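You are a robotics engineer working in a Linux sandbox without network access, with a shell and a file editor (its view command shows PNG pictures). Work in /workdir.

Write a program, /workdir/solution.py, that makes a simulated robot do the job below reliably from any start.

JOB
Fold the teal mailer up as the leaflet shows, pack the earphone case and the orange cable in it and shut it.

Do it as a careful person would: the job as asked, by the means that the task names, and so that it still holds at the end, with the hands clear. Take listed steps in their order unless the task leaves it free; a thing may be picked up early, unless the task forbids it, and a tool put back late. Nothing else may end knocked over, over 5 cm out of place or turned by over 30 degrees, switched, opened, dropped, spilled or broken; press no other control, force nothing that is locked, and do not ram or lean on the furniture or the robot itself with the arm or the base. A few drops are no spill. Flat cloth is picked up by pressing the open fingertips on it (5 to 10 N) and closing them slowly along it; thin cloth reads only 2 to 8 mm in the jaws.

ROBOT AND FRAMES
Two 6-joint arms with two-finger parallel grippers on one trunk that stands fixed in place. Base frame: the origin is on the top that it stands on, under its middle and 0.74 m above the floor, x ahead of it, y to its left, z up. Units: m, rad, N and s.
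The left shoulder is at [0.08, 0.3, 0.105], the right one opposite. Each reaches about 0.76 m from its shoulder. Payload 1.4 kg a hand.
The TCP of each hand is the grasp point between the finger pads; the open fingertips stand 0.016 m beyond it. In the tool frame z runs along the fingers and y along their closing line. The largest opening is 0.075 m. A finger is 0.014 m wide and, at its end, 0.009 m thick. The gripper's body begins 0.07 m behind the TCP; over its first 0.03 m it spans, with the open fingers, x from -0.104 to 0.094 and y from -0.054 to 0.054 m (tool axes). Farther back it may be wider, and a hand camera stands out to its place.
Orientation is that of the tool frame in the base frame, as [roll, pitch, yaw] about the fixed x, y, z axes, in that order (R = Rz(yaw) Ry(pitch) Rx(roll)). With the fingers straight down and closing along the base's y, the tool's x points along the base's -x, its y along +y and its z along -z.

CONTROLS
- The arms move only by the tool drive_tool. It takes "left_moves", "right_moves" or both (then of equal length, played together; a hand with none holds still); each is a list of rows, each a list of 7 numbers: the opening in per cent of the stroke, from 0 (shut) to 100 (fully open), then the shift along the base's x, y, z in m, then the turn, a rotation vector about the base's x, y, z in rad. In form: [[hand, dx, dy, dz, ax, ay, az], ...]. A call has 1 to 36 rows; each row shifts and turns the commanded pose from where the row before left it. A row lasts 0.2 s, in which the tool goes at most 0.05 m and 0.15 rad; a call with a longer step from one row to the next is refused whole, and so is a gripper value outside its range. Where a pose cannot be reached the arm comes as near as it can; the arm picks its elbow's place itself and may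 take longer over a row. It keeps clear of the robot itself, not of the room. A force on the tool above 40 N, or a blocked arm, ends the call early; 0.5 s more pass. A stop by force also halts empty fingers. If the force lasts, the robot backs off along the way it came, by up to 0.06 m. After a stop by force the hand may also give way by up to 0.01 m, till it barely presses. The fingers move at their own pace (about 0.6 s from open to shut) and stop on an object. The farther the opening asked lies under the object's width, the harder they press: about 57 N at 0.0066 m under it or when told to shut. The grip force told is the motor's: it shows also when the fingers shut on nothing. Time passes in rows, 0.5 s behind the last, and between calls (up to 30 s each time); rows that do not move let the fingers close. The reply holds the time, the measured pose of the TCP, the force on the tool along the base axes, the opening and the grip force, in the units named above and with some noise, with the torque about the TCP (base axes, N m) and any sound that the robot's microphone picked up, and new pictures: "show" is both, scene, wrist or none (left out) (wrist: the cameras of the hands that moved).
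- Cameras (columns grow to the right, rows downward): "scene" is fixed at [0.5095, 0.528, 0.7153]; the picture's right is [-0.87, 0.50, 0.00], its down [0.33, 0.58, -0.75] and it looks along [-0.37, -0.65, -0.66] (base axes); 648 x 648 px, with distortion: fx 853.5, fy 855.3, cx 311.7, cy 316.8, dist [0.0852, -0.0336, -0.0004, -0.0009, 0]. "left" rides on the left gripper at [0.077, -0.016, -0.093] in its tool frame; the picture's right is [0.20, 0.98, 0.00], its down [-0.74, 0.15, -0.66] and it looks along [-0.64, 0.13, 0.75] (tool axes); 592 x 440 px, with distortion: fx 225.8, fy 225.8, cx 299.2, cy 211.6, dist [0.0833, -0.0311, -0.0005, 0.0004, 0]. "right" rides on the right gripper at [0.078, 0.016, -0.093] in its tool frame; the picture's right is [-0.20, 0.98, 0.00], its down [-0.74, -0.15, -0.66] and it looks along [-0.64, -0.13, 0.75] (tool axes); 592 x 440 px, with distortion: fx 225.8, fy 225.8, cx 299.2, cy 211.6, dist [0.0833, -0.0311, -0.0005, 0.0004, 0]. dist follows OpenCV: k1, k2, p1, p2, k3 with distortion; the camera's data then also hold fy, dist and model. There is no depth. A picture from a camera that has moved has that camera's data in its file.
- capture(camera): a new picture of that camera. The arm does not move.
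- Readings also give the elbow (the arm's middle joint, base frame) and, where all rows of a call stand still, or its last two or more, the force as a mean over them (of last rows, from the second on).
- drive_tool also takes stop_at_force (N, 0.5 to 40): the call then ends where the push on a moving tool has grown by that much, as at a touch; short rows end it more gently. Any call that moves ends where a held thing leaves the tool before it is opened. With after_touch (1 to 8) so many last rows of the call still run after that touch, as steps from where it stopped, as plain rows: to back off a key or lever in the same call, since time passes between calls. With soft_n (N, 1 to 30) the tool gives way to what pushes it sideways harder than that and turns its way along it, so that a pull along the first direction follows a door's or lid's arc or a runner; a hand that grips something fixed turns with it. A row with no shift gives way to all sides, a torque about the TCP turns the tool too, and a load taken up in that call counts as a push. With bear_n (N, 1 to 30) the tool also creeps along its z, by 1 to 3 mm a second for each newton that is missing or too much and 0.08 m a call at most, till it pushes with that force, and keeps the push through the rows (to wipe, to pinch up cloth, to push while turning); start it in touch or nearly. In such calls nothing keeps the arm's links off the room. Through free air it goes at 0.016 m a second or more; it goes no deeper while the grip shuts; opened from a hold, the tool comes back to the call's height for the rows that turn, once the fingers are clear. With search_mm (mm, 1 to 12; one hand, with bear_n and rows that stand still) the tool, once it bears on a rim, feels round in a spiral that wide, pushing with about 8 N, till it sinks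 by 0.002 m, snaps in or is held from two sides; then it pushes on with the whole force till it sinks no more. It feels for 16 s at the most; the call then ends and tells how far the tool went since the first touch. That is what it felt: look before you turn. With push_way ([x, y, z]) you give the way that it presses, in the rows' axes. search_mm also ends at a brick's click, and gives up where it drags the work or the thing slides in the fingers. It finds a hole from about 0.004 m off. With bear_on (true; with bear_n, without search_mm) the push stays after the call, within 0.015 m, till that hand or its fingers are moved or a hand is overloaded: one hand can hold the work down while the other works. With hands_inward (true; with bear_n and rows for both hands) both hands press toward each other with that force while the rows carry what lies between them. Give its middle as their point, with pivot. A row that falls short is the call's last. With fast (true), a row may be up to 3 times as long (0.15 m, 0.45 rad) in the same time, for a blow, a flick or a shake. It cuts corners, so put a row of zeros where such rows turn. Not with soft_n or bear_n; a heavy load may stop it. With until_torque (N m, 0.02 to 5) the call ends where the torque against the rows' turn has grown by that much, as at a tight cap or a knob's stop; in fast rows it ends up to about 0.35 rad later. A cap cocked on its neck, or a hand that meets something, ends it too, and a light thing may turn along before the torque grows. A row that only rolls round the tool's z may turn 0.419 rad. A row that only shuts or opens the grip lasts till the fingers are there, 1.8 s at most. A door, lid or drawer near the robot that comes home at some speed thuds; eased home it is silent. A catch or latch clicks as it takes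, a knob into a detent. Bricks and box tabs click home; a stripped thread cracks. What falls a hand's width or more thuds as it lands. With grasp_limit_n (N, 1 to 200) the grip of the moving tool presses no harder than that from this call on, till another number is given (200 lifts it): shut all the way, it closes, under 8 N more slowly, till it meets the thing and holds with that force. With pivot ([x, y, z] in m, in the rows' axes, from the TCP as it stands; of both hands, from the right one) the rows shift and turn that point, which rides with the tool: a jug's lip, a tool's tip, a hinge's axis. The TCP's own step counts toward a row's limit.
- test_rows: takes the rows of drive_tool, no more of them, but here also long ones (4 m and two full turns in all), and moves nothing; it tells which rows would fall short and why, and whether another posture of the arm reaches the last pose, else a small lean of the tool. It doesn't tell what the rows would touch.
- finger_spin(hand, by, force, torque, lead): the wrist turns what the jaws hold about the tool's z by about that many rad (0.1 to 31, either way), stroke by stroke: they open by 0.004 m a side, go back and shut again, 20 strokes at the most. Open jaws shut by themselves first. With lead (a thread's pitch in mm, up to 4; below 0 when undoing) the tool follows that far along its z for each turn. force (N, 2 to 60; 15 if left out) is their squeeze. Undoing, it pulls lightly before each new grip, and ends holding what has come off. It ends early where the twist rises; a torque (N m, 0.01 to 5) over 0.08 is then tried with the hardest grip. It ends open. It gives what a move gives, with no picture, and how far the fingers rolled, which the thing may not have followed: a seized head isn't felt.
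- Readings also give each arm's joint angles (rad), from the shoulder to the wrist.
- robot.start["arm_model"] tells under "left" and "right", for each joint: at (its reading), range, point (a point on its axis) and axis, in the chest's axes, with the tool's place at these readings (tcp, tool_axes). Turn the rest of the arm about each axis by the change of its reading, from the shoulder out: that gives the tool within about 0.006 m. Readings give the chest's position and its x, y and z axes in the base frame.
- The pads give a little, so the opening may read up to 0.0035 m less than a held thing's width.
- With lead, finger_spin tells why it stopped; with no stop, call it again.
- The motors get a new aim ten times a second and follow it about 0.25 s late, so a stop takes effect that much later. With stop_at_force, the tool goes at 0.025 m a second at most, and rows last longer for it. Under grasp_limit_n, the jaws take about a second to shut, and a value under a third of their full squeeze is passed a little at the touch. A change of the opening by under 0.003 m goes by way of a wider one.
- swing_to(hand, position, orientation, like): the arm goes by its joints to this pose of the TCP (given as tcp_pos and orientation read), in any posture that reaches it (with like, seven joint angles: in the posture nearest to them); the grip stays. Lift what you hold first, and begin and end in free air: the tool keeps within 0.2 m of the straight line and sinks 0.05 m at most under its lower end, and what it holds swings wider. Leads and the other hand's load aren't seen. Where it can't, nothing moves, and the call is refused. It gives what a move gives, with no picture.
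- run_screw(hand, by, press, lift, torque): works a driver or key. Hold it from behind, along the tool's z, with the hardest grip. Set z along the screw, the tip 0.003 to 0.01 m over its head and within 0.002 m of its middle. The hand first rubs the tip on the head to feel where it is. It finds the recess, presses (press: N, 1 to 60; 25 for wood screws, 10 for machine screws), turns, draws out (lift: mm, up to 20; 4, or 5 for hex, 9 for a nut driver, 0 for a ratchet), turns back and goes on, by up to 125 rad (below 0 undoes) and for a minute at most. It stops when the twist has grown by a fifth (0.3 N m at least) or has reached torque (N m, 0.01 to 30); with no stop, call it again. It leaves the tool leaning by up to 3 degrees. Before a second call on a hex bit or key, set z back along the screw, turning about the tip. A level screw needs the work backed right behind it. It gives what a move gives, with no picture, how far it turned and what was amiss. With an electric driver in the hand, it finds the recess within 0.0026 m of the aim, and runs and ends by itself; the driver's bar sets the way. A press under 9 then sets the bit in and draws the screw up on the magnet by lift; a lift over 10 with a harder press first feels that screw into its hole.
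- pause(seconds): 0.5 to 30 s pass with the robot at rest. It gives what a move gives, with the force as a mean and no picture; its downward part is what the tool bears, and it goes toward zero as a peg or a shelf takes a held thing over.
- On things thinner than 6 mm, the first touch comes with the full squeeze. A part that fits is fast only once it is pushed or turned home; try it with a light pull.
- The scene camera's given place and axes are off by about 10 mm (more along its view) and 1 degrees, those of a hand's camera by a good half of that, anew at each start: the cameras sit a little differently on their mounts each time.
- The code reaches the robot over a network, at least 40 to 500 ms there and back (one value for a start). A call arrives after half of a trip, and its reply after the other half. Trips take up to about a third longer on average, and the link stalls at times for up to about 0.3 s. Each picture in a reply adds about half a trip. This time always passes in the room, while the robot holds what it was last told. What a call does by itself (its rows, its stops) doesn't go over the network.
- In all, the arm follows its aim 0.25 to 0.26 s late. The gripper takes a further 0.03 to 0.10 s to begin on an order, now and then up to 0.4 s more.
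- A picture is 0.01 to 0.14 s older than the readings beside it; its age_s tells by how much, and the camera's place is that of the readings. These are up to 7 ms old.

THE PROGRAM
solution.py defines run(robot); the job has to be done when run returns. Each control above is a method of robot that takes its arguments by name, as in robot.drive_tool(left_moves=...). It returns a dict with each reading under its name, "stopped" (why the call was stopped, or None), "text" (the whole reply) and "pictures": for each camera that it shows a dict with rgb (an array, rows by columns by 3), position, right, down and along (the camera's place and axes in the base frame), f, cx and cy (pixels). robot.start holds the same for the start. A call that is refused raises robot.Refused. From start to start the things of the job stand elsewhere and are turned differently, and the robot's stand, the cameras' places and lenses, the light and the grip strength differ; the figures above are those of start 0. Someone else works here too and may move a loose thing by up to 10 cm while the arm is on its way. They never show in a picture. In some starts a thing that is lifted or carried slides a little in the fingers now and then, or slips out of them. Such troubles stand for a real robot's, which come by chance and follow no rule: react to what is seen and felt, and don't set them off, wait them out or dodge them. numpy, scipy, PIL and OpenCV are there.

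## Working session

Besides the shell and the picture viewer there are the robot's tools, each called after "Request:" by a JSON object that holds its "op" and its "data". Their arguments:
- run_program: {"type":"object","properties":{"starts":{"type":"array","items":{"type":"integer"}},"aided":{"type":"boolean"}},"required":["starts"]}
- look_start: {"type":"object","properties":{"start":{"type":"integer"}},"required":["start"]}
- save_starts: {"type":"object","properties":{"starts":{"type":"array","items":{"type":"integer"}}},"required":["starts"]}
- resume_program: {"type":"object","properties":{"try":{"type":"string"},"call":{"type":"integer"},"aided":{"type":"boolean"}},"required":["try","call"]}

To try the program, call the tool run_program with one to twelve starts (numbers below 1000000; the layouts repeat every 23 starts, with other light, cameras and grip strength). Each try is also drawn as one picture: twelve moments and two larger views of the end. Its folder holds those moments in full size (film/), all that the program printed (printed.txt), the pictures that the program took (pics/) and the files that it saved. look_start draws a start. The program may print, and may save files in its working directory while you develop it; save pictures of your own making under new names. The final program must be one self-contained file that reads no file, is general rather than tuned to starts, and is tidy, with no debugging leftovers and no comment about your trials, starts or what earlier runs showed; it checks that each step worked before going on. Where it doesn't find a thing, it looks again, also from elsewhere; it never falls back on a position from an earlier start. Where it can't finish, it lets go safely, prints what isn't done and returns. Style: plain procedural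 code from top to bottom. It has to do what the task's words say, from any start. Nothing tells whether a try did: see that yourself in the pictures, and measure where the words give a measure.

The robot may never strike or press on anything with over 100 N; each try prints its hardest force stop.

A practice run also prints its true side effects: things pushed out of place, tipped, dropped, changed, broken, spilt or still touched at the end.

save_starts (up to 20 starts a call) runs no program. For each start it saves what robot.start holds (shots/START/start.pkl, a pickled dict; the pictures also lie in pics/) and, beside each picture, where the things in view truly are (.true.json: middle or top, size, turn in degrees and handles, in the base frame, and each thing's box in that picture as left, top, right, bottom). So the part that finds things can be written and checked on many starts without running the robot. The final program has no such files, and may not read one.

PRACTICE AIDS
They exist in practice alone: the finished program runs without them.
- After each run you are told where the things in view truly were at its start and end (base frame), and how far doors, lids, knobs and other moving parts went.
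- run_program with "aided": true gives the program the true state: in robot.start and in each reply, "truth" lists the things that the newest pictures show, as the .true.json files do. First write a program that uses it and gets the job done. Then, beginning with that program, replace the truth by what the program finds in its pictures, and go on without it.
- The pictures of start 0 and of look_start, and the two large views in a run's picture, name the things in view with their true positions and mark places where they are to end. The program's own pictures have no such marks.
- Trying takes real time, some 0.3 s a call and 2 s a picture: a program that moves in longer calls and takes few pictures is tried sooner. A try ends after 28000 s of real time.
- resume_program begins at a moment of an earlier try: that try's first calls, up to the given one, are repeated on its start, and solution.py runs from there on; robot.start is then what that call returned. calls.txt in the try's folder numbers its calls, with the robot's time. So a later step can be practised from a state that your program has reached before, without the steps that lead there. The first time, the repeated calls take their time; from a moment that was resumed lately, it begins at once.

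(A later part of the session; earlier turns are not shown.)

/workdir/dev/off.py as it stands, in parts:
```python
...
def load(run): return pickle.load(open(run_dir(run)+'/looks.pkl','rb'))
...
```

```bash
cd /workdir; sed -n 420,600p src/d_steps.py; cat src/e_close.py; cat src/y_run.py
```

```text
    if 'back_ear' in ears:
        fold_back_ear(s)
    if 'front_ear' in ears:
        fold_front_ear(s)
    release_front(-s)
    move(both(watch))
    look(side=s, back=77, back_ear=95, front_ear=95)
    require(min(angle('back_ear', s), angle('front_ear', s)) >= 80, 'an ear still stands out')


# ---------------------------------------------------------------- the side walls

def flatten_wing(s):
    """Push the lid's wing back out of the side flap's way, while the other hand holds the front wall."""
    def fold(degrees, off, force=0):
        point, way = on('wing', -176, 118, -CARD - off, back=angle('back'), lid=angle('lid'), wing=degrees)
        return sideways(s, point, 0, push=-force * way)

    bent = angle('wing', s)
    move(sideways(s, (-5, 165, 130), 0), slow(fold(bent, 24), 25), slow(fold(0, 8, 1), 8), slow(fold(-14, 6, 2), 8))
    wait(1)
    move(slow(fold(0, 24), 15), sideways(s, (-5, 185, 125), 0), ready(s))


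def make_way(s):
    """The back wall must stand nearly upright, so that its ear fits under the side wall's top,
    and yet the lid's wing must stay behind the rising flap."""
    carry((min(320, S['edge'] - 22), 18 * s, 0), lambda: front_grip(-s) | at(s, (0, 220, 100), lean(95, 48, -35)))
    look()
    if s < 0 or angle('wing', s) > 12:  # the lid was lifted by its right wing
        flatten_wing(s)
        look(side=s, wing=2, back=84)
    for _ in range(3):
        if 82 < angle('back') < 90 - 0.5 * angle('lid'):
            return
        grip_lid(s)
        release_lid(s)
        move(ready(s))
        look(back=87)
    raise Trouble("the back wall does not stand so that the side wall can be rolled")


def raise_side(s):
    """Tip the mailer to get a finger under the side flap, stand its outer wall up and bend the rest inward."""
    def finger(v, z):
        return at(s, (12, v, z), lean(90, 58, 0))

    def tipped(degrees):
        rotation = turn(X, -degrees)
        return at(-s, rotation @ [57.5, S['hold'] - 94.5, 22] + 94.5 * Y, rotation @ lean(82, 37, -90))

    def lift(outer, bend, arm, off, tilt, pitch, force, width=0):
        point, way = on('inner', 0, 163.2 + arm, off, outer=outer, top=0.6 * bend, inner=0.4 * bend)
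        return along_wall(s, point, tilt, pitch, width, push=way * force)

    move(finger(245, 50), lasting(slow(finger(245, 15) | tipped(10), 12), 8), slow(finger(200, 15), 12))
    move(lasting(front_grip(-s), 5), front_grip(-s, force=14), speed=8)
    move(lift(25, 6, 34, 16, 58, 5, 0), lift(45, 8, 32, 10, 58, 10, 1), lift(65, 10, 34, 7, 60, 14, 1), speed=12)
    carry(latching_place(s), lambda: lift(65, 10, 34, 7, 60, 14, 1) | front_grip(-s), 8)
    look(side=s, outer=62, top=5, inner=5)
    require(angle('outer', s) > 40, 'the side flap has not come up')
    move(front_grip(-s, force=14) | lift(70, 10, 37, 6, 60, 20, 1), lasting(lift(75, 10, 39, 5, 60, 22, 1, OPEN), 4),
         lift(90, 14, 42, 3, 60, 24, 1.5, OPEN), speed=12)
    move(curl(s, 35, 25, 56, 25, (0, -2, -1), gap=72), curl(s, 55, 42, 48, 26, (0, -2, -2), slack=2),
         curl(s, 72, 55, 40, 28, (0, -1, -3)), speed=12)


def gather_side(s):
    """Stand a side wall up again that has sprung half open."""
    def jaws(v, z):
        return along_wall(s, (-4, v, z), 33, 28, OPEN)

    carry(latching_place(s), lambda: front_grip(-s) | jaws(110, 120), 8)
    look()
    move(jaws(92, 86) | front_grip(-s, force=14), jaws(60, 88), jaws(33, 84), speed=12)


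def latching_place(s):
    return min(297, S['edge'] - 50), 25 * s, 12 * s


def curl(s, bend, top, tilt, pitch, push, arm=42, u=-4, gap=None, slack=0):
    """The inner pad bends the inner wall, in all by bend, while the outer pad backs the outer wall."""
    point = on('inner', u, 163.2 + arm, outer=90, top=top, inner=bend - top)[0]
    across, slant = 94.8 + slack - point[1], np.radians(tilt)
    if gap is None:
        gap = across / np.cos(slant) if tilt > 0 else across * np.cos(slant) - (65 - point[2]) * np.sin(slant)
    return lasting(along_wall(s, point, tilt, pitch, min(gap, OPEN), push=push), 2)


def latch_side(s):
    """Roll the inner wall down over the ears and squeeze it against the outer one."""
    def clamp(u, width, force, tilt=-5):
        return along_wall(s, (u, 82 - 0.5 * (tilt + 5), 31), tilt, 20, 14, width, -force * turn(Y, 18) @ Z)

    clicks = S['clicks']
    move(curl(s, 87, 63, 33, 28, (0, -1, -3), u=-6), speed=12)
    release_front(-s)
    move(watch(-s))
    look(side=s, outer=90, top=68, inner=22)
    move(curl(s, 98, 72, 24, 27, (0, 0, -3), 42, -8), curl(s, 112, 88, 14, 25, (0, 0, -3), 40, -11),
         curl(s, 125, 95, 7, 23, (0, 0, -4), 38, -13), curl(s, 140, 100, 2, 21, (0, 0, -4), 37, -14))
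    for u in (-15, -19, -23):
        move(curl(s, 152, 100, -2, 20, (0, 0, -4), 36, u), curl(s, 160, 100, -5, 20, (0, 0, -4), 35, u))
        move(*[clamp(u, width, 4) for width in (19, 14, 8, 0, 0, 0)])
        if read_width(s) < 11.5:
            move(lasting(clamp(u, 0, 10, -13), 4))
            move(lasting(clamp(u, 0, 14, -22), 4))
            if S['clicks'] == clicks:
                move(lasting(clamp(u, 0, 20, -12), 5), grasp_limit_n=15)
            move(lasting(clamp(u, 0, 2), 4))
            break
    pose = fingertips(s)
    away = mailer_frame(S['place'])[:3, :3]
    move(lasting(goal(s, pose[:3, 3], pose[:3, :3], 38), 3),
         goal(s, pose[:3, 3] + away @ [14, 5 * s, 45], turn(away[:, 0], -10 * s) @ pose[:3, :3], 38), speed=15,
         grasp_limit_n=200)
    move(watch(s))
    look(side=s, outer=90, top=78, inner=101)


def press_side(s, clicked):
    """Press on the side wall's top till its tabs have clicked into their slots."""
    def on_top(u, z, force=0):
        return along_wall(s, (u, 87, z), 0, 17, 0, push=(0, 0, -force))

    for n, (u, force) in enumerate(((0, 16), (0, 23), (20, 23), (-12, 23))):
        if n and clicked():
            break
        move(lasting(on_top(u, 80), 4), slow(on_top(u, 68), 10), slow(on_top(u, 66, force), 8))
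        low = fingertips(s)[2, 3] < 54
        move(slow(on_top(u, 70), 15), on_top(u, 80))
        require(not low, 'the side wall does not stand')
    move(along_wall(s, (15, 95, 85), 10, 12, 0), watch(s))


def roll_side(s):
    clicks = S.setdefault(('clicks before', s), S['clicks'])
    grip_front(-s)
    make_way(s)
    if angle('outer', s) < 35:
        raise_side(s)
    else:
        gather_side(s)
    latch_side(s)
    press_side(s, lambda: S['clicks'] >= clicks + 2)
    require(S['clicks'] > clicks, "the side wall's tabs have not clicked")
    for name, degrees in (('outer', 90), ('top', 84), ('inner', 95), ('back ear', 90), ('front ear', 90)):
        S['angles'][index(name, s)] = degrees
    S['latched'].add(s)
    look()


def centre():
    grip_front(1)
    carry((min(305, S['edge'] - 50), 0, 0), lambda: front_grip(1) | watch(-1))
    release_front(1)
    move(both(watch))
    look()


# ---------------------------------------------------------------- packing

def overshoot(thing, seen):
    """How far the thing reaches out of the space that the wings and the tuck flap leave in the box."""
    corners = (CUBE * SIZES[thing] / 2) @ turn(Z, seen[2]).T + [*seen[:2], 0]
    return (np.abs(in_mailer(corners)[:, :2] - [-4, 0]) - [54, 79]).max()


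def in_box(s, u, v, share, z, width=0):
    """The hand on its way down to (u, v); toward the back wall it leans, to keep off the lid."""
    return at(s, (4 + share * (u - 4), v, z), turn(Y, share * np.interp(u, (-26, 13), (13, -2))) @ lean(90, 0, -90), width)


def lower(s, u, v, width):
    move(in_box(s, u, v, 0.5, 50, width), in_box(s, u, v, 0.85, 28, width), slow(in_box(s, u, v, 1, 6, width), 8), speed=15)


def lift_out(s, u, v, width, grip):
    move(lasting(in_box(s, u, v, 1, 6, width), 5), in_box(s, u, v, 0.85, 30, width), in_box(s, u, v, 0.5, 50, width),
         in_box(s, u, v, 0.2, 90, width), speed=15, grasp_limit_n=grip)


def fetch(thing, seen):
    """Bring the thing from the table to over the box; returns the hand that has it."""
    s = 1 if seen[1] > S['place'][1] else -1
    move(aside(-s), aside(s))
    seen, _, rotation = pick_up(thing, s, [(0, -50 * s)])
    try:
        move(at(s, (0, 250, 75), lean(90, 0, -80)) | watch(-s), speed=30)
        look()
        check_hold(thing, s)
        move(at(s, (4, 190, 90), lean(90, 0, -90)) | aside(-s), peer(s, 0), speed=30)
    except Trouble:
        if holds(thing, s):
            move(at(s, (0, 250, 90), lean(90, 0, -80)), speed=20)
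            put_down(s, seen, rotation)
        raise
    return s


def pack(thing, u, v):
    """Lay the thing on the mailer's bottom, its length along v."""
    S['views'] = []
    seen = find(thing)
    if overshoot(thing, seen) > 25:
        s = fetch(thing, seen)
    else:
        s, (u_now, v_now, _) = 1, in_mailer([*seen[:2], 0])
        move(watch(s), peer(s))
        if overshoot(thing, seen) < 0:
            return move(watch(s))
        lower(s, np.clip(u_now, -30, 22), np.clip(v_now, 0, 35), 50)
        lift_out(s, np.clip(u_now, -30, 22), np.clip(v_now, 0, 35), 0, 30)
    check_hold(thing, s)
    width = read_width(s) + 8
    move(in_box(s, u, v, 0.2, 90))
    lower(s, u, v, 0)
    lift_out(s, u, v, width, 200)
    move(peer(s))
    S['views'] = take(s)
    seen = spot(thing, S['views'])
    move(both(watch))
    look()
    require(seen is not None and overshoot(thing, seen) < 4, f'the {thing} does not lie well in the box')


# ---------------------------------------------------------------- the lid

def on_lid(up, v, off=-1.5, lid=0):
    return on('lid', -119.2 - up, v, off, back=88, lid=lid)[0]


def crease(moment, degrees, arm):
    """The force that bends a fresh crease, which yields at this moment (N m)."""
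    return 1000 * moment * np.interp(degrees, (-5, 12, 45, 90, 150), (0, 0.9, 1, 1.2, 1.5)) / arm


def lid_grip(s, push=(0, 0, 0), width=0, v=62, up=42):
    return sideways(s, on_lid(up, v), width, push=push)


def wing_grip(s, push=(0, 0, 0), width=0):
    return sideways(s, on_lid(44, 58, -3), width, tilt=70, push=push)


def holding(s, push=(0, 0, 0)):
    """A step in which the shut hand stays where it is and pushes."""
    return {s: (S['goal'][s][0], 0, mailer_frame(S['place'])[:3, :3] @ push)}


def grip_lid(s):
    move(lid_grip(s, width=OPEN, v=165, up=75), slow(lid_grip(s, width=OPEN), 20),
         *shutting(lambda width: lid_grip(s, width=width)))
    require(read_width(s) > 1.2, 'the lid is not in the jaws')


def release_lid(s):
    move(*[lid_grip(s, width=width) for width in (8, 16, 26, 40)], lid_grip(s, width=40, v=165, up=75))


def fold_wing(s, hold):
    """Fold the wing onto the lid and pinch it there, while the other hand holds the lid."""
    def fold(degrees, arm=38, up=54, off=3, load=1):
        point, way = on('wing', -119.2 - up, 82 + arm, off, back=88, wing=degrees)
        push = way * crease(0.09, degrees, arm) * load
        point = point + (6 * push[0] - 1.5 * push[1]) * X
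        thick = np.interp(degrees, (70, 110), (9, 0))
        width = np.clip(point[0] - thick - on_lid(up, 0, 0)[0] + min(22, (150 - degrees) * 0.6), 0, OPEN)
        return (sideways(s, point, width, width / 2 + thick, 0, np.interp(degrees, (75, 135), (61, 70)), push=push)
                | hold(-s, push * [-1, 1, 0]))

    move(sideways(s, (-85, 170, 130), 0, 9), fold(-20, off=10))
    move(fold(0), fold(12), fold(30), speed=10)
    for step in (fold(50), fold(70), fold(90), fold(110, 36, 52), fold(130, 33, 49, load=0.4)):
        move(step, speed=10)
    move(*[wing_grip(s, width=width) | hold(-s) for width in (24, 16, 11, 7, 4, 0, 0)], speed=12)


def release_wing(s):
    def behind(width, v, up=42):
        return sideways(s, on_lid(up, v, 0), width, 2 - width / 2, 0, np.interp(v, (60, 110), (70, 60)))

    move(behind(12, 58), behind(25, 61), behind(40, 67), behind(52, 80), behind(55, 105, 48), behind(55, 160, 75), speed=20)


def break_tuck(s):
    """Push the tuck flap over once, while the other hand holds the lid."""
    def fold(degrees):
        point, way = on('tuck', -269, 5, np.interp(degrees, (0, 90), (1, 6)), back=88, lid=2, tuck=degrees)
        push = way * crease(0.22, degrees, 40)
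        return sideways(s, point + push[0] * X, 0, 9, -10, push=push) | holding(-s, push * [-1, 0, 0])

    take_stock(-s)
    rest = holding(-s)
    move(sideways(s, (-82, 160, 200), 0, 9, -10), sideways(s, (-82, 5, 213), 0, 9, -10))
    insist(*map(fold, range(0, 101, 10)), until=lambda: fingertips(s)[2, 3] < 192)
    move(sideways(s, (-45, 10, 205), 0, 9, -10) | rest, sideways(s, (-50, 30, 235), 0, 9, -10), speed=12)
    move(sideways(s, (-40, 170, 200), OPEN), profile(s))
    look(tuck=48)


def corner(s, lid, tuck, push, slack=0):
    """The front pad's edge lies on the tuck flap and the rear pad's, but for the slack, on the lid."""
    front = on('tuck', -263, 5, back=88, lid=lid, tuck=tuck)[0]
    behind, inward = on('lid', -195, 5, back=88, lid=lid)
    across, _, up = turn(Y, lid - 36).T
    width = min(OPEN, (front - behind) @ inward / (across @ inward) + slack)
    return sideways(s, front + 6 * up, width, width / 2, lid - 36, push=push)


def take_corner(s):
    """Press the tuck flap down until the jaws have the lid's corner between them."""
    def fold(degrees, slack=18):
        return corner(s, 2, degrees, -Z * np.interp(degrees, (45, 100), (0, 5)), slack)

    move(sideways(s, (-40, 170, 200), 60, 30, -20), sideways(s, (-48, 30, 235), 60, 30, -34), fold(25))
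    insist(*map(fold, (45, 60, 72, 84, 95, 101)))
    move(lasting(corner(s, 2, 102, -6 * Z, 8), 2), lasting(corner(s, 2, 102, -6 * Z), 3))
    release_wing(-s)
    move(lasting(corner(s, 2, 114, -6 * Z), 4) | profile(-s))
    look(tuck=112, wing=103, lid=8)
    require(angle('tuck') > 98, 'the tuck flap is not held in')
    require(min(angle('wing', 1), angle('wing', -1)) > 80, 'a wing of the lid stands out')


def profile(s):
    """A pose from which the hand's camera sees the lid and its tuck flap edge on."""
    return sideways(s, (0, 170, 150), OPEN, tilt=55)


def shut_lid(s):
    """Swing the lid down with the tuck flap held in, bearing down on it so that the box stays put."""
    def swing(lid):
        forward, _, outward = turn(Y, lid - 2).T
        return lasting(corner(s, lid, 114, forward - np.interp(lid, (15, 45, 70), (5.5, 3, 2)) * outward), 2)

    def press(lid, up, width, roll, force):
        return sideways(s, on_lid(up, 5, 4, lid), width, -width / 2 - 2, roll, push=(0, 0, -force))

    for lid in (8, 16, 26, 36, 46, 54, 62, 69, 76):
        move(swing(lid), speed=12)
    look(lid=76, tuck=100)
    move(lasting(press(77, 76, 52, 25, 3), 4))
    move(lasting(press(80, 70, 56, 5, 3), 3), lasting(press(85, 66, 58, -8, 4), 3))
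    move(press(92, 64, 60, -15, 8), speed=8)
    wait(8)
    move(slow(sideways(s, (7, 5, 78), 60, -32, -15), 10), sideways(s, (20, 12, 150), 60, -32, tilt=50))
    move(both(watch))
    look(lid=94, tuck=86)
    require(angle('lid') > 84, 'the lid is not down')
    require(angle('tuck') > 68 and min(angle('wing', 1), angle('wing', -1)) > 85, 'a flap of the lid sticks out')


def hold_lid():
    require(angle('lid') < 25, 'the lid does not stand open')
    grip_lid(-1)
    carry((min(305, S['edge'] - 50), 0, 0), lambda: lid_grip(-1) | profile(1))
    look()


def fold_wings():
    fold_wing(1, lid_grip)
    release_lid(-1)
    fold_wing(-1, wing_grip)
    release_wing(1)
    move(profile(1))
    S['angles'][index('wing', -1)] = 170
    look(side=1, wing=100)
    require(angle('wing') > 75, "the lid's wing stands out")


def bend_tuck():
    for _ in range(4):
        if angle('tuck') > 35:
            return
        break_tuck(1)
    raise Trouble('the tuck flap does not bend')


def close_lid():
    hold_lid()
    fold_wings()
    bend_tuck()
    take_corner(1)
    shut_lid(1)


# ---------------------------------------------------------------- the job

JOB = [('finding the mailer', find_blank),
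       ('clearing the way', park_case),
       ("laying the mailer at the table's edge", calibrate_at_edge),
       ('raising the back wall', raise_back),
       ('raising the front wall', raise_front),
       ('setting the back wall upright', set_back),
       ('folding in the left ears', fold_ears, 1),
       ('folding in the right ears', fold_ears, -1),
       ('rolling the left wall', roll_side, 1),
       ('rolling the right wall', roll_side, -1),
       ('squaring the box', centre),
       ('packing the earphone case', pack, 'earphone case', 13, 32),
       ('packing the orange cable', pack, 'orange cable', -26, 14),
       ('shutting the lid', close_lid)]


def regroup():
    """After a setback: take the hands away and see afresh how things stand."""
    withdraw()
    S['views'] = take(1, -1, 0)
    if 'edge' in S:
        survey(S['views'])
        if S['edge'] - S['place'][0] < 100:
            move(both(watch))
            look()


def attempt(words, step, *arguments):
    """Whether the step works out within a few tries."""
    for setbacks in range(4):
        try:
            if setbacks:
                regroup()
            settle()
            step(*arguments)
            return True
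        except Trouble as trouble:
            print(f'Trouble in {words}: {trouble}')
    return False


def run(robot):
    begin(robot)
    for number, step in enumerate(JOB):
        if not attempt(*step):
            with suppress(Trouble):
                withdraw()
            print('Not done:', ', '.join(words for words, *_ in JOB[number:]))
            return
    move(both(aside))
    print('The mailer is folded, packed and shut.')
```

```bash
cd /workdir; cat src/b_vision.py src/c_find.py
```

```text
# ---------------------------------------------------------------- pictures

def sample_blank():
    """A map of the flat blank (2 cells a mm), points along the panels' rims and points on them."""
    chart = np.full((840, 940), -1, np.int8)
    rim = []
    for k, (_, _, _, outline) in enumerate(PANELS.values()):
        corners = np.array(outline, float)
        cv2.fillPoly(chart, [np.round(16 * (corners[:, ::-1] + [235, 295])).astype(np.int32)], k, shift=3)
        sense = np.sign(cv2.contourArea(corners.astype(np.float32), True))
        for a, b in zip(corners, np.roll(corners, -1, 0)):
            length = np.linalg.norm(b - a)
            count = max(1, int(length / 4))
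            outward = sense * np.array([b[1] - a[1], a[0] - b[0]]) / length
            rim += [(k, *(a + (b - a) * (i + 0.5) / count), 0, *outward, 0) for i in range(count)]
    cells = np.mgrid[10:840:28, 8:940:28].reshape(2, -1).T
    cells = cells[chart[tuple(cells.T)] >= 0]
    rim = np.array(rim)
    return (chart, rim[:, 0].astype(int), rim[:, 1:4], rim[:, 4:],
            chart[tuple(cells.T)], np.c_[cells / 2 - [295, 235], np.full(len(cells), CARD / 2)])


CHART, RIM_PANEL, RIM, RIM_OUTWARD, SPOT_PANEL, SPOTS = sample_blank()
CUT = CHART[tuple(np.round(2 * ((RIM + 2 * RIM_OUTWARD)[:, :2] + [295, 235])).astype(int).T)] < 0
FOLLOWS = np.eye(len(KEYS), dtype=bool)          # [a, b]: panel a moves with the crease of b
for _child, _parent in enumerate(PARENTS[1:], 1):
    FOLLOWS[_child] |= FOLLOWS[_parent]
CORNERS = np.array([(*corner, CARD / 2) for panel in PANELS.values() for corner in panel[3]])
CORNER_PANEL = np.repeat(range(len(KEYS)), [len(panel[3]) for panel in PANELS.values()])
CUBE = np.array([(x, y, z) for x in (-1, 1) for y in (-1, 1) for z in (-1, 1)])


def make_view(s, picture):
    """A picture without its distortion, with colour maps and the readings that go with it."""
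    lens = np.array([[picture['f'], 0, picture['cx']], [0, picture.get('fy', picture['f']), picture['cy']], [0, 0, 1]])
    rgb = cv2.undistort(picture['rgb'], lens, np.array(picture.get('dist', np.zeros(5)), float))
    red, green, blue = cv2.split(cv2.GaussianBlur(rgb.astype(np.float32), (0, 0), 0.7) + 6)
    axes = Rotation.from_matrix(np.c_[picture['right'], picture['down'], picture['along']]).as_matrix()
    view = dict(side=s, lens=lens, camera=frame(axes, 1000 * np.array(picture['position'])), rgb=(red, green, blue),
                teal=np.log(green / red) - 2 * np.maximum(0, np.log(blue / green) - 0.15),
                joints={h: read_joints(h) for h in (1, -1)}, widths={h: read_width(h) for h in (1, -1)})
    view['hidden'] = robot_mask(view) | cv2.dilate(np.uint8(rgb.max(2) == 0), np.ones((7, 7)))
    return view


def take(*sides):
    """New views from these cameras, once the arms have come to rest."""
    wait(0.5)
    return [make_view(s, S['robot'].capture(camera=NAME[s])['pictures'][NAME[s]]) for s in sides]


def camera(view, errors=None, slack=0):
    """The camera's true frame, and how it moves with each joint's error and with those of its mount."""
    s = view['side']
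    errors = S['errors'][s] if errors is None else errors
    pose = view['camera'] @ frame(Rotation.from_rotvec(np.radians(errors[9:])).as_matrix(), errors[6:9])
    twists = np.zeros((6, 6))
    if s:
        tips, twists, _ = forward(s, view['joints'][s] + np.radians(errors[:6] + slack))
        pose = tips @ np.linalg.inv(forward(s, view['joints'][s])[0]) @ pose
    axes = pose[:3, :3].T
    return pose, np.r_[np.radians(twists), np.c_[axes, 0 * axes], np.radians(np.c_[np.cross(pose[:3, 3], axes), axes])]


def project(view, pose, points):
    """The pixels of points, and their depths."""
    seen = (points - pose[:3, 3]) @ pose[:3, :3] @ view['lens'].T
    return seen[..., :2] / np.maximum(seen[..., 2:], 1), seen[..., 2]


def pick(image, pixels, outside=0):
    """The image's values at these pixels."""
    if not pixels.size:
        return np.zeros(pixels.shape[:-1])
    flat = np.clip(pixels, -9, 9999).reshape(-1, pixels.shape[-2], 2).astype(np.float32)
    values = cv2.remap(image, flat, None, cv2.INTER_LINEAR, borderMode=cv2.BORDER_CONSTANT, borderValue=outside)
    return values.reshape(pixels.shape[:-1])


def robot_mask(view):
    """Where the robot itself may stand in the picture."""
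    finger = np.array([(7, 0, -1), (7, 4, -1), (-7, 0, -1), (-7, 4, -1), (8, 12, -28),
                       (10, 0, -84), (10, 20, -84), (-62, 0, -84), (-62, 20, -84)])
    solids = [CUBE * [42, 42, 40] + [0, 0, 40], CUBE * [20, 20, 400] + [0, 0, 400]]
    for s in (1, -1):
        tips, _, links = forward(s, view['joints'][s] + joint_errors(s))
        parts = [(finger + [0, view['widths'][s] / 2, 0]) * [1, side, 1] for side in (1, -1)]
        parts.append(CUBE * [36, 54, 20] + [-18, 0, -105])
        if s != view['side']:
            parts += [CUBE * [55, 20, 22] + [45, -16 * s, -125], CUBE * [32, 32, 45] + [0, 0, -140]]
            hubs = carried(links, S['arm'][s]['points'])
            solids += [np.r_[a + 30 * CUBE, b + 30 * CUBE] for a, b in zip(hubs, hubs[1:])]
        solids += [carried(tips, part) for part in parts]
    mask, pose = np.zeros(view['teal'].shape, np.uint8), camera(view)[0]
    for solid in solids:
        pixels, depths = project(view, pose, solid)
        if (depths > 10).sum() > 2:
            cv2.fillConvexPoly(mask, cv2.convexHull(pixels[depths > 10].astype(np.int32)), 1)
    return cv2.dilate(mask, np.ones((11, 11)))


def first_hit(frames, eye, points):
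    """How far along the way from the eye to each point the mailer is first met (1 is at the point)."""
    eyes = np.einsum('kji,kj->ki', frames[:, :3, :3], eye - frames[:, :3, 3])
    ways = (points - eye) @ frames[:, :3, :3]
    shares = (CARD * (eyes[:, 2:] > CARD / 2) - eyes[:, 2:]) / (ways[..., 2] + 1e-9)
    cells = 2 * (eyes[:, None, :2] + shares[..., None] * ways[..., :2] + [295, 235])
    cells = np.clip(np.round(cells), 0, np.array(CHART.shape) - 1).astype(int)
    met = (CHART[cells[..., 0], cells[..., 1]] == np.arange(len(frames))[:, None]) & (shares > 0)
    return np.where(met, shares, np.inf).min(0)


def visible_rim(view, pose, frames):
    """The rim points in sight: panel, place, pixel, the picture's outward direction there,
    pixels a mm along the rim, and whether no card lies behind."""
    eye, parts = pose[:3, 3], frames[RIM_PANEL]
    upper = np.einsum('kj,kj->k', frames[:, :3, 2], eye - frames[:, :3, 3]) > CARD / 2
    points = carried(parts, RIM + np.outer(upper[RIM_PANEL], CARD * Z))
    outward = np.einsum('nij,nj->ni', parts[:, :3, :3], RIM_OUTWARD)
    along = np.cross(parts[:, :3, 2], outward)
    pixels, depths = project(view, pose, points)
    across = (project(view, pose, points + along)[0] - pixels)[:, ::-1] * [1, -1]
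    scale = np.linalg.norm(across, axis=1) + 1e-9
    spread = ((project(view, pose, points + outward)[0] - pixels) * across).sum(1) / scale
    i = np.flatnonzero((depths > 25) & (np.abs(spread) > 0.08) & (pick(view['hidden'], pixels, 1) == 0))
    hits = first_hit(frames, eye, points[i] - outward[i])
    i = i[(hits > 0.99) & np.isfinite(hits)]
    aside = np.cross(points[i] - eye, along[i])
    aside *= (np.sign((aside * outward[i]).sum(1)) / np.linalg.norm(aside, axis=1))[:, None]
    free = np.isinf(first_hit(frames, eye, points[i] + aside * np.maximum(2, 3 * depths[i, None] / view['lens'][0, 0])))
    return RIM_PANEL[i], points[i], pixels[i], across[i] * (np.sign(spread) / scale)[i, None], scale[i], free


def find_edges(view, pixels, across, reach):
    """How many pixels beyond each rim point the teal ends, and whether it does within reach."""
    offsets = np.arange(-reach - 3, reach + 4.)
    lines = pixels[:, None] + offsets[:, None] * across[:, None]
    teal = pick(view['teal'], lines) > 0.4
    level = pick(view['rgb'][1] - view['rgb'][0], lines)
    fall = level[:, :-2] - level[:, 2:]
    ends = teal[:, :-6] & ~teal[:, 6:] & (pick(view['hidden'], lines, 1)[:, 3:-3] == 0)
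    score = ends * np.clip(fall[:, 2:-2] / np.maximum(level[:, :-6] + 8, 8), 0, 1) * (1 - np.abs(offsets[3:-3]) / (2 * reach))
    best, n = score.argmax(1), np.arange(len(pixels))
    before, peak, after = fall[n, best + 1], fall[n, best + 2], fall[n, best + 3]
    fine = np.clip((before - after) / np.minimum(2 * (before - 2 * peak + after), -1e-3), -1, 1)
    return offsets[best + 3] + fine, score[n, best] > 0.1


def fit(views, doubt, reaches=(18, 12, 8, 5, 4, 4), learn=False):
    """Bring the mailer's place and creases to where the views show them; doubt is by how many
    degrees each crease may be off. With learn, the errors of joints and mounts are kept too.
    Returns the share of the mailer's outline that is found where it should be."""
    n, sides = 3 + len(KEYS), list(NAME)
    prior = np.r_[S['place'], S['angles'], *S['errors'].values(), np.zeros(6 * len(views))]
    weights = np.diag(np.r_[30, 30, 10, np.maximum(doubt, 0.01), np.ones(36), np.full(6 * len(views), 0.2)] ** -2.)
    weights[n:n + 36, n:n + 36] = S['certainty']
    x = prior.copy()
    for reach in reaches:
        frames, hinges = folded(x[3:n], x[:3])
        whole = np.array([[1, 0, 0, 0, 0, 0], [0, 1, 0, 0, 0, 0], np.radians([x[1], -x[0], 0, 0, 0, 1])])
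        slopes, misses, trusts, expected = [], [], [], 1e-9
        for k, view in enumerate(views):
            own, play = n + 12 * sides.index(view['side']), n + 36 + 6 * k
            pose, twists = camera(view, x[own:own + 12], x[play:play + 6])
            panel, points, pixels, across, scale, free = visible_rim(view, pose, frames)
            miss, found = find_edges(view, pixels, across, reach)
            pull = np.stack([((project(view, pose, points + 0.1 * e)[0] - pixels) * across).sum(1) / 0.1 for e in (X, Y, Z)], 1)
            wrench = np.c_[pull, np.cross(points, pull)]
            slope = np.zeros((len(points), len(x)))
            slope[:, :3] = wrench @ whole.T
            slope[:, 3:n] = np.radians(wrench @ hinges.T) * FOLLOWS[panel]
            slope[:, own:own + 12] = -wrench @ twists.T
            slope[:, play:play + 6] = slope[:, own:own + 6]
            trust, used = np.minimum(1, scale / 1.5), found & free
            slopes.append(slope[used]), misses.append(miss[used]), trusts.append(trust[used])
            expected += trust[free].sum()
        slope, miss, trust = np.concatenate(slopes), np.concatenate(misses), np.concatenate(trusts)
        change, spread = np.zeros(len(x)), max(reach / 5, 0.8)
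        for _ in range(6):
            weight = trust / (1 + ((miss - slope @ change) / spread) ** 2) / (2 * spread) ** 2
            certainty = slope.T @ (slope * weight[:, None]) + weights
            change = np.linalg.solve(certainty, slope.T @ (weight * miss) + weights @ (prior - x))
        x += change
    S.update(place=x[:3], angles=x[3:n])
    if learn:
        S['errors'] = dict(zip(sides, x[n:n + 36].reshape(3, 12)))
        S['certainty'] = np.linalg.inv(np.linalg.inv(certainty)[n:n + 36, n:n + 36])
    return trust[np.abs(miss - slope @ change) < 1.5].sum() / expected


def evidence(view):
    """1 where the picture is teal, 0 where the robot may hide the mailer, -1 elsewhere."""
    return cv2.GaussianBlur(np.where(view['teal'] > 0.4, 1, view['hidden'] - 1.).astype(np.float32), (0, 0), 3)


def silhouette(view, pose, frames):
    """The mailer's shape in the picture, at a quarter of its size."""
    shape = np.zeros(np.array(view['teal'].shape) // 4, np.uint8)
    seen = (carried(frames[CORNER_PANEL], CORNERS) - pose[:3, 3]) @ pose[:3, :3] @ view['lens'].T
    for corners in np.split(seen, np.flatnonzero(np.diff(CORNER_PANEL)) + 1):
        if corners[:, 2].min() < 15:
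            shares = np.linspace(0, 1, 12)[:, None]
            corners = (corners[:, None] + shares * (np.roll(corners, -1, 0) - corners)[:, None]).reshape(-1, 3)
            corners = corners[corners[:, 2] >= 15]
        if len(corners) > 2:
            cv2.fillPoly(shape, [(4 * (corners[:, :2] / corners[:, 2:] - 1.5)).astype(np.int32)], 1, shift=4)
    return shape


def cut_edge(view, pose, frames, panel, lines):
    """How well the panel's cut edge lies on the thin pale lines of the picture."""
    own, eye = CUT & (RIM_PANEL == panel), pose[:3, 3]
    points = carried(frames[panel], RIM[own] + CARD / 2 * Z)
    outward, sight = RIM_OUTWARD[own] @ frames[panel, :3, :3].T, eye - points
    pixels, depths = project(view, pose, points)
    facing = (outward * sight).sum(1) > 0.25 * np.linalg.norm(sight, axis=1)
    return pick(lines, pixels[facing & (depths > 25) & (first_hit(frames, eye, points + outward) > 0.98)]).sum()


def pale_lines(view):
    """Up to 1 on thin pale lines within the teal, a little below 0 on plain teal."""
    closed = cv2.morphologyEx(view['teal'], cv2.MORPH_CLOSE, np.ones((7, 7)))
    lines = cv2.dilate(np.clip((closed - view['teal']) / 0.25, 0, 1), np.ones((3, 3)))
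    return cv2.GaussianBlur(((lines - 0.3) * (closed > 0.4) * (view['hidden'] == 0)).astype(np.float32), (0, 0), 1)


def match(views, starts, doubt):
    """From each start (place and creases), climb to where the mailer's shape covers the teal
    best, and keep the best; then try all angles of the doubtful flaps. Returns the share of
    the teal that this explains."""
    maps = [cv2.resize(evidence(view), None, fx=0.25, fy=0.25, interpolation=cv2.INTER_AREA) for view in views]
    maps = [teal / max(teal[teal > 0].sum(), 600) for teal in maps]
    poses = [camera(view)[0] for view in views]
    spread = np.r_[20, 20, 8, doubt]
    loose = np.flatnonzero(spread > 4)

    def worth(x):
        frames = folded(x[3:], x[:3])[0]
        covered = sum((teal * silhouette(view, pose, frames)).sum() for view, pose, teal in zip(views, poses, maps))
        return covered - 0.006 * np.log1p(((x - starts[0])[loose] / spread[loose]) ** 2).sum()

    ends = []
    for x in starts:
        best = worth(x)
        for size in (1.6, 0.8, 0.8, 0.4, 0.4, 0.2):
            for k in loose:
                for step in np.outer([1, -1], size * spread[k] * np.eye(len(x))[k]):
                    while (gain := worth(x + step) - best) > 0:
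                        x, best = x + step, best + gain
        ends.append((best, x))
    x = max(ends, key=lambda end: end[0])[1]
    lines = [pale_lines(view) for view in views]
    for flap in set(loose[3:] - 3) - set(PARENTS) - {index('inner', 1), index('inner', -1)}:
        trials = [np.where(np.arange(len(x)) == 3 + flap, degrees, x) for degrees in range(-84, 174, 4)]
        x = max(trials, key=lambda x: worth(x) + 0.003 * sum(
            cut_edge(view, pose, folded(x[3:], x[:3])[0], flap, line) for view, pose, line in zip(views, poses, lines)))
    S.update(place=x[:3], angles=x[3:])
    return worth(x) / (sum(teal[teal > 0].sum() for teal in maps) + 1e-9)


def search(views, centre, spans, steps):
    """Put the mailer at that place of a grid where it covers the most teal."""
    spots = carried(folded(S['angles'])[0][SPOT_PANEL], SPOTS)
    xs, ys, yaws = (c + np.arange(-span, span + 1, step) for c, span, step in zip(centre, spans, steps))
    shifts = np.array([(x, y, 0) for x in xs for y in ys])
    scores = np.zeros((len(yaws), len(shifts)))
    for view in views:
        pose, teal = camera(view)[0], evidence(view)
        for i, yaw in enumerate(yaws):
            scores[i] += pick(teal, project(view, pose, shifts[:, None] + spots @ turn(Z, yaw).T)[0]).sum(1)
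    i, j = np.unravel_index(scores.argmax(), scores.shape)
    S['place'] = np.array([*shifts[j, :2], yaws[i]], float)


def judge(views, starts, doubt):
    """Fit the mailer to the views; returns how well they agree with it then, up to 1."""
    covered = match(views, starts, doubt)
    return min(covered, fit(views, doubt, (12, 8, 5, 4, 4)))


def survey(views):
    """Seek the mailer all round its last place, with every crease in doubt that is not latched."""
    doubt = np.array([1. if s in S['latched'] and name != 'wing' else 15 for name, s in KEYS])
    doubt[0] = 0
    last = np.r_[S['place'], S['angles']]
    search(views, S['place'], (110, 110, 30), (10, 10, 6))
    require(judge(views, [last, np.r_[S['place'], S['angles']]], doubt) > 0.45, 'the mailer is not seen lying as it should')


def interpret(views, side, expected):
    before = np.r_[S['place'], S['angles']]
    doubt = np.array([15. if name == 'wing' else 3 for name, _ in KEYS])
    doubt[0] = 0
    for name, degrees in expected.items():
        for s in [side] if side else [1, -1]:
            S['angles'][index(name, s)], doubt[index(name, s)] = degrees, 15
    after = np.r_[S['place'], S['angles']]
    if judge(views, [after, (before + after) / 2, before] if expected else [after], doubt) < 0.62:
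        S.update(place=after[:3], angles=after[3:])
        survey(views)


def look(side=0, **expected):
    """Look at the mailer from where the hands are. The creases named have been worked on and
    should stand at about these angles."""
    S['views'] = take(1, -1, 0)
    interpret(S['views'], side, expected)


def angle(name, s=1):
    return S['angles'][index(name, s)]


# ---------------------------------------------------------------- the table and the loose things

TABLE = np.moveaxis(np.mgrid[-60:480:2., -700:600:2.], 0, -1)
SIZES = {'earphone case': (62, 46, 20), 'orange cable': (102, 29, 19)}


def from_above(view, image, z, outside=0):
    """The image as a map of the level plane at height z."""
    pixels, depths = project(view, camera(view)[0], np.dstack([TABLE, np.full(TABLE.shape[:2], z)]))
    return np.where(depths > 20, pick(image.astype(np.float32), pixels, outside), outside)


def table_edge(views, axis):
    """The x (axis 0) or y (axis 1) at which the table's pale top meets the wooden strip along its
    front or its left side; inf if that is not in sight."""
    def mapped(view, image):
        return np.moveaxis(from_above(view, image & (view['hidden'] == 0), 0), axis, 0) > 0.5

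    cells, places = np.moveaxis(TABLE, axis, 0)[6:-6, :, [axis, 1 - axis]], []
    for view in views:
        red, green, _ = view['rgb']
        strip, top = mapped(view, red > 1.55 * green), mapped(view, (np.abs(np.log(red / green)) < 0.25) & (green > 70))
        meets = top[:-12] & top[3:-9] & ~strip[5:-7] & strip[6:-6] & strip[9:-3] & (np.abs(cells[..., 1]) < 340)
        places += [place - [1, 30] for place in cells[meets] if place[0] > 220]
    if len(places) < 30:
        return np.inf
    out, along = np.transpose(places)
    lines = [(np.median(out - slope * along), slope) for slope in np.arange(-0.08, 0.081, 0.005)]
    return min(lines, key=lambda line: np.minimum(np.abs(out - line[0] - line[1] * along), 8).mean() + 5 * abs(line[1]))[0]


def spot(thing, views):
    """(x, y, yaw, share in sight) of the thing in the view that shows most of it, or None."""
    length, width, height = SIZES[thing]
    best = None
    for view in views:
        red, green, blue = view['rgb']
        warm, yellow = np.log(red / green), np.log(green / blue)
        top = TABLE[..., 0] < S['edge']
        if thing == 'earphone case':
            coloured = (yellow < -0.22) & (warm > 0.02) & (warm - yellow > 0.42)
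        else:
            coloured = (warm > 0.33) & (yellow > 0.45) & (yellow > 0.7 * warm)
            top &= TABLE[..., 1] < S['left edge'] - 15  # the wooden strip has nearly the cable's colour
        layers = [cv2.morphologyEx(np.uint8(from_above(view, coloured, z) > 0.5), cv2.MORPH_CLOSE, np.ones((6, 6)))
                  for z in (0.3 * height, 0.75 * height)]
        count, labels = cv2.connectedComponents(cv2.morphologyEx(layers[0] & layers[1] & top, cv2.MORPH_OPEN, np.ones((3, 3))))
        for label in range(1, count):
            cells = TABLE[labels == label]
            (x, y), (a, b), yaw = cv2.minAreaRect(cells.astype(np.float32))
            a, b, yaw = (a, b, yaw) if a > b else (b, a, yaw + 90)
            share = 4 * len(cells) / (length * width)
            slant = np.hypot(*(view['camera'][:2, 3] - (x, y))) / view['camera'][2, 3]
            worth = min(share, 0.7) - 0.1 * (view['side'] == 0) - slant / 25
            if share > 0.1 and a < 1.4 * length and b < width + 22 and slant < 2.5 and (not best or worth > best[0]):
                best = worth, np.array([x, y, yaw, share])
```

```bash
cd /workdir; cat dev/x2* | head -80; head -c 2500 runs/093_start25/printed.txt; python3 - <<'E'
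import pickle,collections,re
d=pickle.load(open('runs/093_start25/samples.pkl','rb'))
print(len(d))
c=collections.Counter()
for s,qs,t in d:
    for l in t.split('\n'):
        c[re.sub(r'[-\d.]+','#',l)[:200]]+=1
for k,v in c.most_common(30): print(v,k)
E
```

```text
def sample_poses():
    rng = np.random.default_rng(1); data = []
    _move(both(aside))
    for s in (1, -1):
        q0 = S['posture'][s]
        for it in range(330):
            rows, last, q, qs = [], S['sent'][s], q0, []
            p = np.array([rng.uniform(130, 330), s * rng.uniform(40, 420), rng.uniform(0, 130)]); tw, tl, yw = rng.uniform(30, 170), rng.uniform(0, 68), rng.uniform(-100, 30)
            for k in range(7):
                pose = frame(lean(s * tw, tl, s * yw), p)
                q = inverse(s, pose, q); asked = command(s, q, np.zeros(3))
                rows.append([100., *map(float, (asked[:3, 3] - last[:3, 3]) / 1000), *map(float, turn_between(last, asked))]); last = asked; qs.append(q - joint_errors(s))
                p = np.clip(p + rng.normal(0, 18, 3), [110, -450, 0], [400, 450, 200]); tw += rng.normal(0, 10); tl = np.clip(tl + rng.normal(0, 6), 0, 70); yw += rng.normal(0, 10)
            try: t = S['robot'].test_rows(**{NAME[s] + '_moves': rows})['text']
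            except Exception as e: t = 'ERR ' + str(e)
            data.append((s, qs, t))
            if it < 4: print(t)
    pickle.dump(data, open('samples.pkl', 'wb'))
JOB[2] = ('x', sample_poses)
== edge 32 t34
left hand would fall short: row 5, 6, 7 (row 5: the arm would meet the robot's body; short by 0.032 m and 0.035 rad; no clear posture reaches the last pose from here; it does with the tool turned by [-0.105, 0.506, -0.017] rad about the base axes)
every row is in reach
every row is in reach
every row is in reach
right hand would fall short: row 1 (row 1: the arm would meet the robot's body; short by 0.083 m and 0.681 rad; another posture of the arm reaches the last pose)
every row is in reach
right hand would fall short: row 1 (row 1: joint 4 at its end (1 is at the shoulder); short by 0.076 m and 1.204 rad; another posture of the arm reaches the last pose)
every row is in reach
END 693 t38 None 
                                                                                                                                                                                                                                                                                                                                                                                                                                                                                                                                                                                                                                                                                                                                                                                                                                                                                                                                                                                                                                                                                                                                                                                                                                                                                                                                                                                                                                                                                                                                      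                                                                                                                                                                                                                                                                                                             660
461 every row is in reach
13 left hand would fall short: row #, # (row #: the arm would meet the robot's body; short by # m and # rad; another posture of the arm reaches the last pose)
12 right hand would fall short: row #, #, #, #, #, #, # (row #: the arm would meet the robot's body; short by # m and # rad; another posture of the arm reaches the last pose)
11 left hand would fall short: row #, #, #, #, #, #, # (row #: the arm would meet the robot's body; short by # m and # rad; no clear posture reaches the last pose from here)
11 right hand would fall short: row #, #, #, #, #, #, # (row #: the arm would meet the robot's body; short by # m and # rad; no clear posture reaches the last pose from here)
10 left hand would fall short: row #, #, #, #, #, #, # (row #: the arm would meet the robot's body; short by # m and # rad; no clear posture reaches the last pose from here; it does with the tool turned 
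10 left hand would fall short: row #, #, #, #, #, #, # (row #: the arm would meet the robot's body; short by # m and # rad; another posture of the arm reaches the last pose)
9 right hand would fall short: row #, #, #, #, #, #, # (row #: the arm would meet the robot's body; short by # m and # rad; no clear posture reaches the last pose from here; it does with the tool turned
8 left hand would fall short: row # (row #: the arm would meet the robot's body; short by # m and # rad; another posture of the arm reaches the last pose)
8 right hand would fall short: row # (row #: the arm would meet the robot's body; short by # m and # rad; another posture of the arm reaches the last pose)
8 right hand would fall short: row #, #, #, #, #, # (row #: the arm would meet the robot's body; short by # m and # rad; another posture of the arm reaches the last pose)
6 left hand would fall short: row #, #, #, #, # (row #: the arm would meet the robot's body; short by # m and # rad; no clear posture reaches the last pose from here; it does with the tool turned by [#,
6 right hand would fall short: row #, # (row #: the arm would meet the robot's body; short by # m and # rad; another posture of the arm reaches the last pose)
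5 left hand would fall short: row #, #, #, #, #, # (row #: the arm would meet the robot's body; short by # m and # rad; another posture of the arm reaches the last pose)
5 left hand would fall short: row #, #, #, #, #, # (row #: the arm would meet the robot's body; short by # m and # rad; no clear posture reaches the last pose from here; it does with the tool turned by 
5 right hand would fall short: row #, #, #, # (row #: the arm would meet the robot's body; short by # m and # rad; another posture of the arm reaches the last pose)
4 left hand would fall short: row #, #, # (row #: the arm would meet the robot's body; short by # m and # rad; no clear posture reaches the last pose from here; it does with the tool turned by [#, #, #]
4 left hand would fall short: row #, #, #, #, # (row #: the arm would meet the robot's body; short by # m and # rad; another posture of the arm reaches the last pose)
4 left hand would fall short: row #, #, #, # (row #: the arm would meet the robot's body; short by # m and # rad; another posture of the arm reaches the last pose)
4 left hand would fall short: row # (row #: the arm would meet the robot's body; short by # m and # rad; no clear posture reaches the last pose from here; it does with the tool turned by [#, #, #] rad a
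4 left hand would fall short: row #, #, # (row #: the arm would meet the robot's body; short by # m and # rad; another posture of the arm reaches the last pose)
4 right hand would fall short: row # (row #: joint # at its end (# is at the shoulder); short by # m and # rad; another posture of the arm reaches the last pose)
3 left hand would fall short: row # (row #: joint # at its end (# is at the shoulder); short by # m and # rad; another posture of the arm reaches the last pose)
3 left hand would fall short: row #, #, #, # (row #: the arm would meet the robot's body; short by # m and # rad; no clear posture reaches the last pose from here; it does with the tool turned by [#, #,
3 right hand would fall short: row # (row #: the arm would meet the robot's body; short by # m and # rad; no clear posture reaches the last pose from here; it does with the tool turned by [#, #, #] rad 
3 right hand would fall short: row #, #, #, #, #, # (row #: the arm would meet the robot's body; short by # m and # rad; no clear posture reaches the last pose from here)
3 right hand would fall short: row #, # (row #: the arm would meet the robot's body; short by # m and # rad; no clear posture reaches the last pose from here; it does with the tool turned by [#, #, #] r
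3 right hand would fall short: row #, #, # (row #: the arm would meet the robot's body; short by # m and # rad; no clear posture reaches the last pose from here; it does with the tool turned by [#, #, #
2 left hand would fall short: row #, # (row #: the arm would meet the robot's body; short by # m and # rad; no clear posture reaches the last pose from here; it does with the tool turned by [#, #, #] ra
2 left hand would fall short: row #, #, #, # (row #: joint # at its end (# is at the shoulder); short by # m and # rad; another posture of the arm reaches the last pose)
```

```bash
cd /workdir; cat dev/off.py; cat dev/dry.py | head -70; cat dev/mk.py
```

```text
"""offline helpers for the new program"""
import sys,pickle,glob,json,time,os,numpy as np,cv2
from PIL import Image
np.set_printoptions(precision=1,suppress=True,linewidth=200)
exec(''.join(open(f).read() for f in sorted(glob.glob('/workdir/src/[a-y]_*.py'))))
exec(open('/workdir/dev/truth.py').read())
class Bot: pass
def run_dir(r): return sorted(glob.glob(f'/workdir/runs/{r}*'))[-1]
def start_from(st):
    b=Bot(); b.start=st; begin(b); S['angles']=np.zeros(len(KEYS))
def draw(view,place=None,angles=None,scale=1):
    im=np.clip(np.dstack(view['rgb'])-6,0,255); im=(255*(im/255)**0.7); im[view['hidden']>0]=im[view['hidden']>0]*0.7+[50,0,50]
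    im=cv2.resize(im.astype(np.uint8),None,fx=scale,fy=scale,interpolation=cv2.INTER_CUBIC)
    if place is not False:
        fr=folded(S['angles'] if angles is None else angles,S['place'] if place is None else place)[0]
        r=visible_rim(view,camera(view)[0],fr)
        for p,f in zip(r[2],r[5]): cv2.circle(im,tuple(np.round((p+.5)*scale-.5).astype(int)),1,(255,255,0) if f else (255,0,0),-1)
    return im
def sheet(ims,c=3,w=592,name='/tmp/a.png'):
    h=int(w*440/592); out=[]
    for i in ims:
        k=min(w/i.shape[1],h/i.shape[0]); i=cv2.resize(i,None,fx=k,fy=k,interpolation=cv2.INTER_AREA if k<1 else cv2.INTER_CUBIC)[:h,:w]
        o=np.zeros((h,w,3),np.uint8); o[:i.shape[0],:i.shape[1]]=i; out.append(o)
    c=min(c,len(out)); out+=[out[0]*0]*(-len(out)%c)
    Image.fromarray(np.vstack([np.hstack(out[i:i+c]) for i in range(0,len(out),c)])).save(name)
def load(run): return pickle.load(open(run_dir(run)+'/looks.pkl','rb'))
def restore(l,state=True):
    if state: S.update(__import__('copy').deepcopy(l['state']))
    S['reply']=l['reply']
    return [make_view(s,{**p,'rgb':cv2.imdecode(p['rgb'],-1)}) for s,p in l['raw']]
def rectify(view,T,u,v,k=6,z=3):
    g=np.moveaxis(np.mgrid[u[0]:u[1]:1/k,v[0]:v[1]:1/k],0,-1); P=carried(T,np.dstack([g,np.full(g.shape[:2],z)]))
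    px=project(view,camera(view)[0],P)[0]
    return (255*(np.clip(np.dstack([pick(c,px) for c in view['rgb']])-6,0,255)/255)**0.6).astype(np.uint8)
def true_of(l):
    p,a,by=l['true']; return p,np.where(np.isnan(a),l['state']['angles'],a)
def plain(view):
    im=np.clip(np.dstack(view['rgb'])-6,0,255); return (255*(im/255)**0.6).astype(np.uint8)
def crop(view,im,place,angles,m=25):
    fr=folded(angles,place)[0]; px,d=project(view,camera(view)[0],carried(fr[RIM_PANEL],RIM)); px=px[d>20]
    h,w=view['teal'].shape; k=im.shape[1]/w
    a=np.clip(px.min(0)-m,0,[w-40,h-40]); b=np.clip(px.max(0)+m,a+40,[w,h]); a,b=(k*a).astype(int),(k*b).astype(int)
    return im[a[1]:b[1],a[0]:b[0]]
"""kinematic dry run of the stages from a snapshot: dry.py run stage [last]"""
exec(open('/workdir/dev/off.py').read())
snaps=pickle.load(open(run_dir(sys.argv[1])+'/snaps.pkl','rb')); L=load(sys.argv[1])
name,st,n,_,_=snaps[sys.argv[2]]; S['clicks']=0; S.update(st)
l=[x for x in L if x['n']<=n][-1]
class Fake:
    def __init__(o): o.r=dict(l['reply'],text='',stopped=None,heard='click'); o.tcp={s:S['sent'][s].copy() for s in (1,-1)}; o.t=0
    def drive_tool(o,left_moves=None,right_moves=None,**k):
        for s,rows in ((1,left_moves),(-1,right_moves)):
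            for r in rows or []:
                T=o.tcp[s]; o.tcp[s]=frame(Rotation.from_rotvec(r[4:]).as_matrix()@T[:3,:3],T[:3,3]+1000*np.array(r[1:4]))
            if rows:
                q=S['posture'][s]-joint_errors(s); o.r[NAME[s]+'_joint angles']=[q[0],q[1],0,*q[2:]]; o.r[NAME[s]+'_gripper_width']=max(rows[-1][0]*0.00075,0.009)+0.02*(rows[-1][0]==0 and 'grasp_limit_n' in k)
                o.r[NAME[s]+'_tcp_pos']=o.tcp[s][:3,3]/1000; o.r[NAME[s]+'_orientation']=Rotation.from_matrix(o.tcp[s][:3,:3]).as_euler('xyz')
                tips=forward(s,S['posture'][s])[0]; g=S['goal'][s][0]; e=np.linalg.norm(tips[:3,3]-g[:3,3]); a=np.degrees(np.linalg.norm(turn_between(tips,g)))
                if e>1 or a>2: print('  short',NAME[s],sys._getframe(3).f_code.co_name,sys._getframe(3).f_lineno-sys._getframe(3).f_code.co_firstlineno,round(e),round(a),np.degrees(q).round())
        o.t+=0.2*len(left_moves or right_moves)+0.8
        return dict(o.r)
    def pause(o,seconds): o.t+=seconds; return dict(o.r)
    def capture(o,camera): return {'pictures':{NAME[s]:{**p,'rgb':cv2.imdecode(p['rgb'],-1)} for s,p in l['raw']}}
    def test_rows(o,**k): return {'text':'every row is in reach'}
S['robot']=Fake(); S['reply']=S['robot'].r; S['views']=[]
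Fake.Refused=KeyError; S.setdefault('latched',set()); S.setdefault('adrift',set()); S.setdefault('left edge',335)
def look(side=0,**k):
    for n,d in k.items():
        for s in [side] if side else [1,-1]: S['angles'][index(n,s)]=d
def holds(*a): return True
def require(c,w):
    if not c: print('  require',w)
def spot(t,v): return np.array({'earphone case':(232,295,100,.8),'orange cable':(200,-420,70,.8)}[t],float)
names='find park edge back front setback earsL earsR sideL sideR centre case cable lid end'.split()
for name,(w,stage,*a) in list(zip(names,JOB))[names.index(sys.argv[2]):]:
    print('==',name,round(S['robot'].t)); stage(*a)
    if name=='sideR': grip_front(1); gather_side(-1); latch_side(-1); withdraw()
print('ok',round(S['robot'].t))
#!/usr/bin/env python3
"""mk.py [truth] [last=stage] [from=run:stage] [skip=a,b]"""
import sys,glob,pickle,base64,zlib
A=dict((a.split('=')+[1])[:2] for a in sys.argv[1:])
src=''.join(open(f).read() for f in sorted(glob.glob('/workdir/src/[a-y]_*.py')))+open('/workdir/dev/truth.py').read()+open('/workdir/dev/shim.py').read()
res=None
if 'exp' in A: src+=open('/workdir/dev/'+A['exp']+'.py').read()
if 'from' in A:
    r,st=A['from'].split(':'); blobs=[]
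    for d in sum((sorted(glob.glob(f'/workdir/runs/{x}*')) for x in r.split(',')),[]):
        s=pickle.load(open(d+'/snaps.pkl','rb'))
        if st in s: blobs.append(s[st]); print(d.split('/')[-1],s[st][2],end='; ')
    res=base64.b64encode(zlib.compress(pickle.dumps(blobs))).decode()
src+=f"\nTRUTH={'truth' in A}\nLAST={A.get('last')!r}\nSKIP={A.get('skip','').split(',')!r}\nPICS={A.get('pics','').split(',')!r}\nRESUME={res!r}\n"
compile(src,'solution.py','exec'); open('/workdir/solution.py','w').write(src); print('built',src.count('\n'))
```

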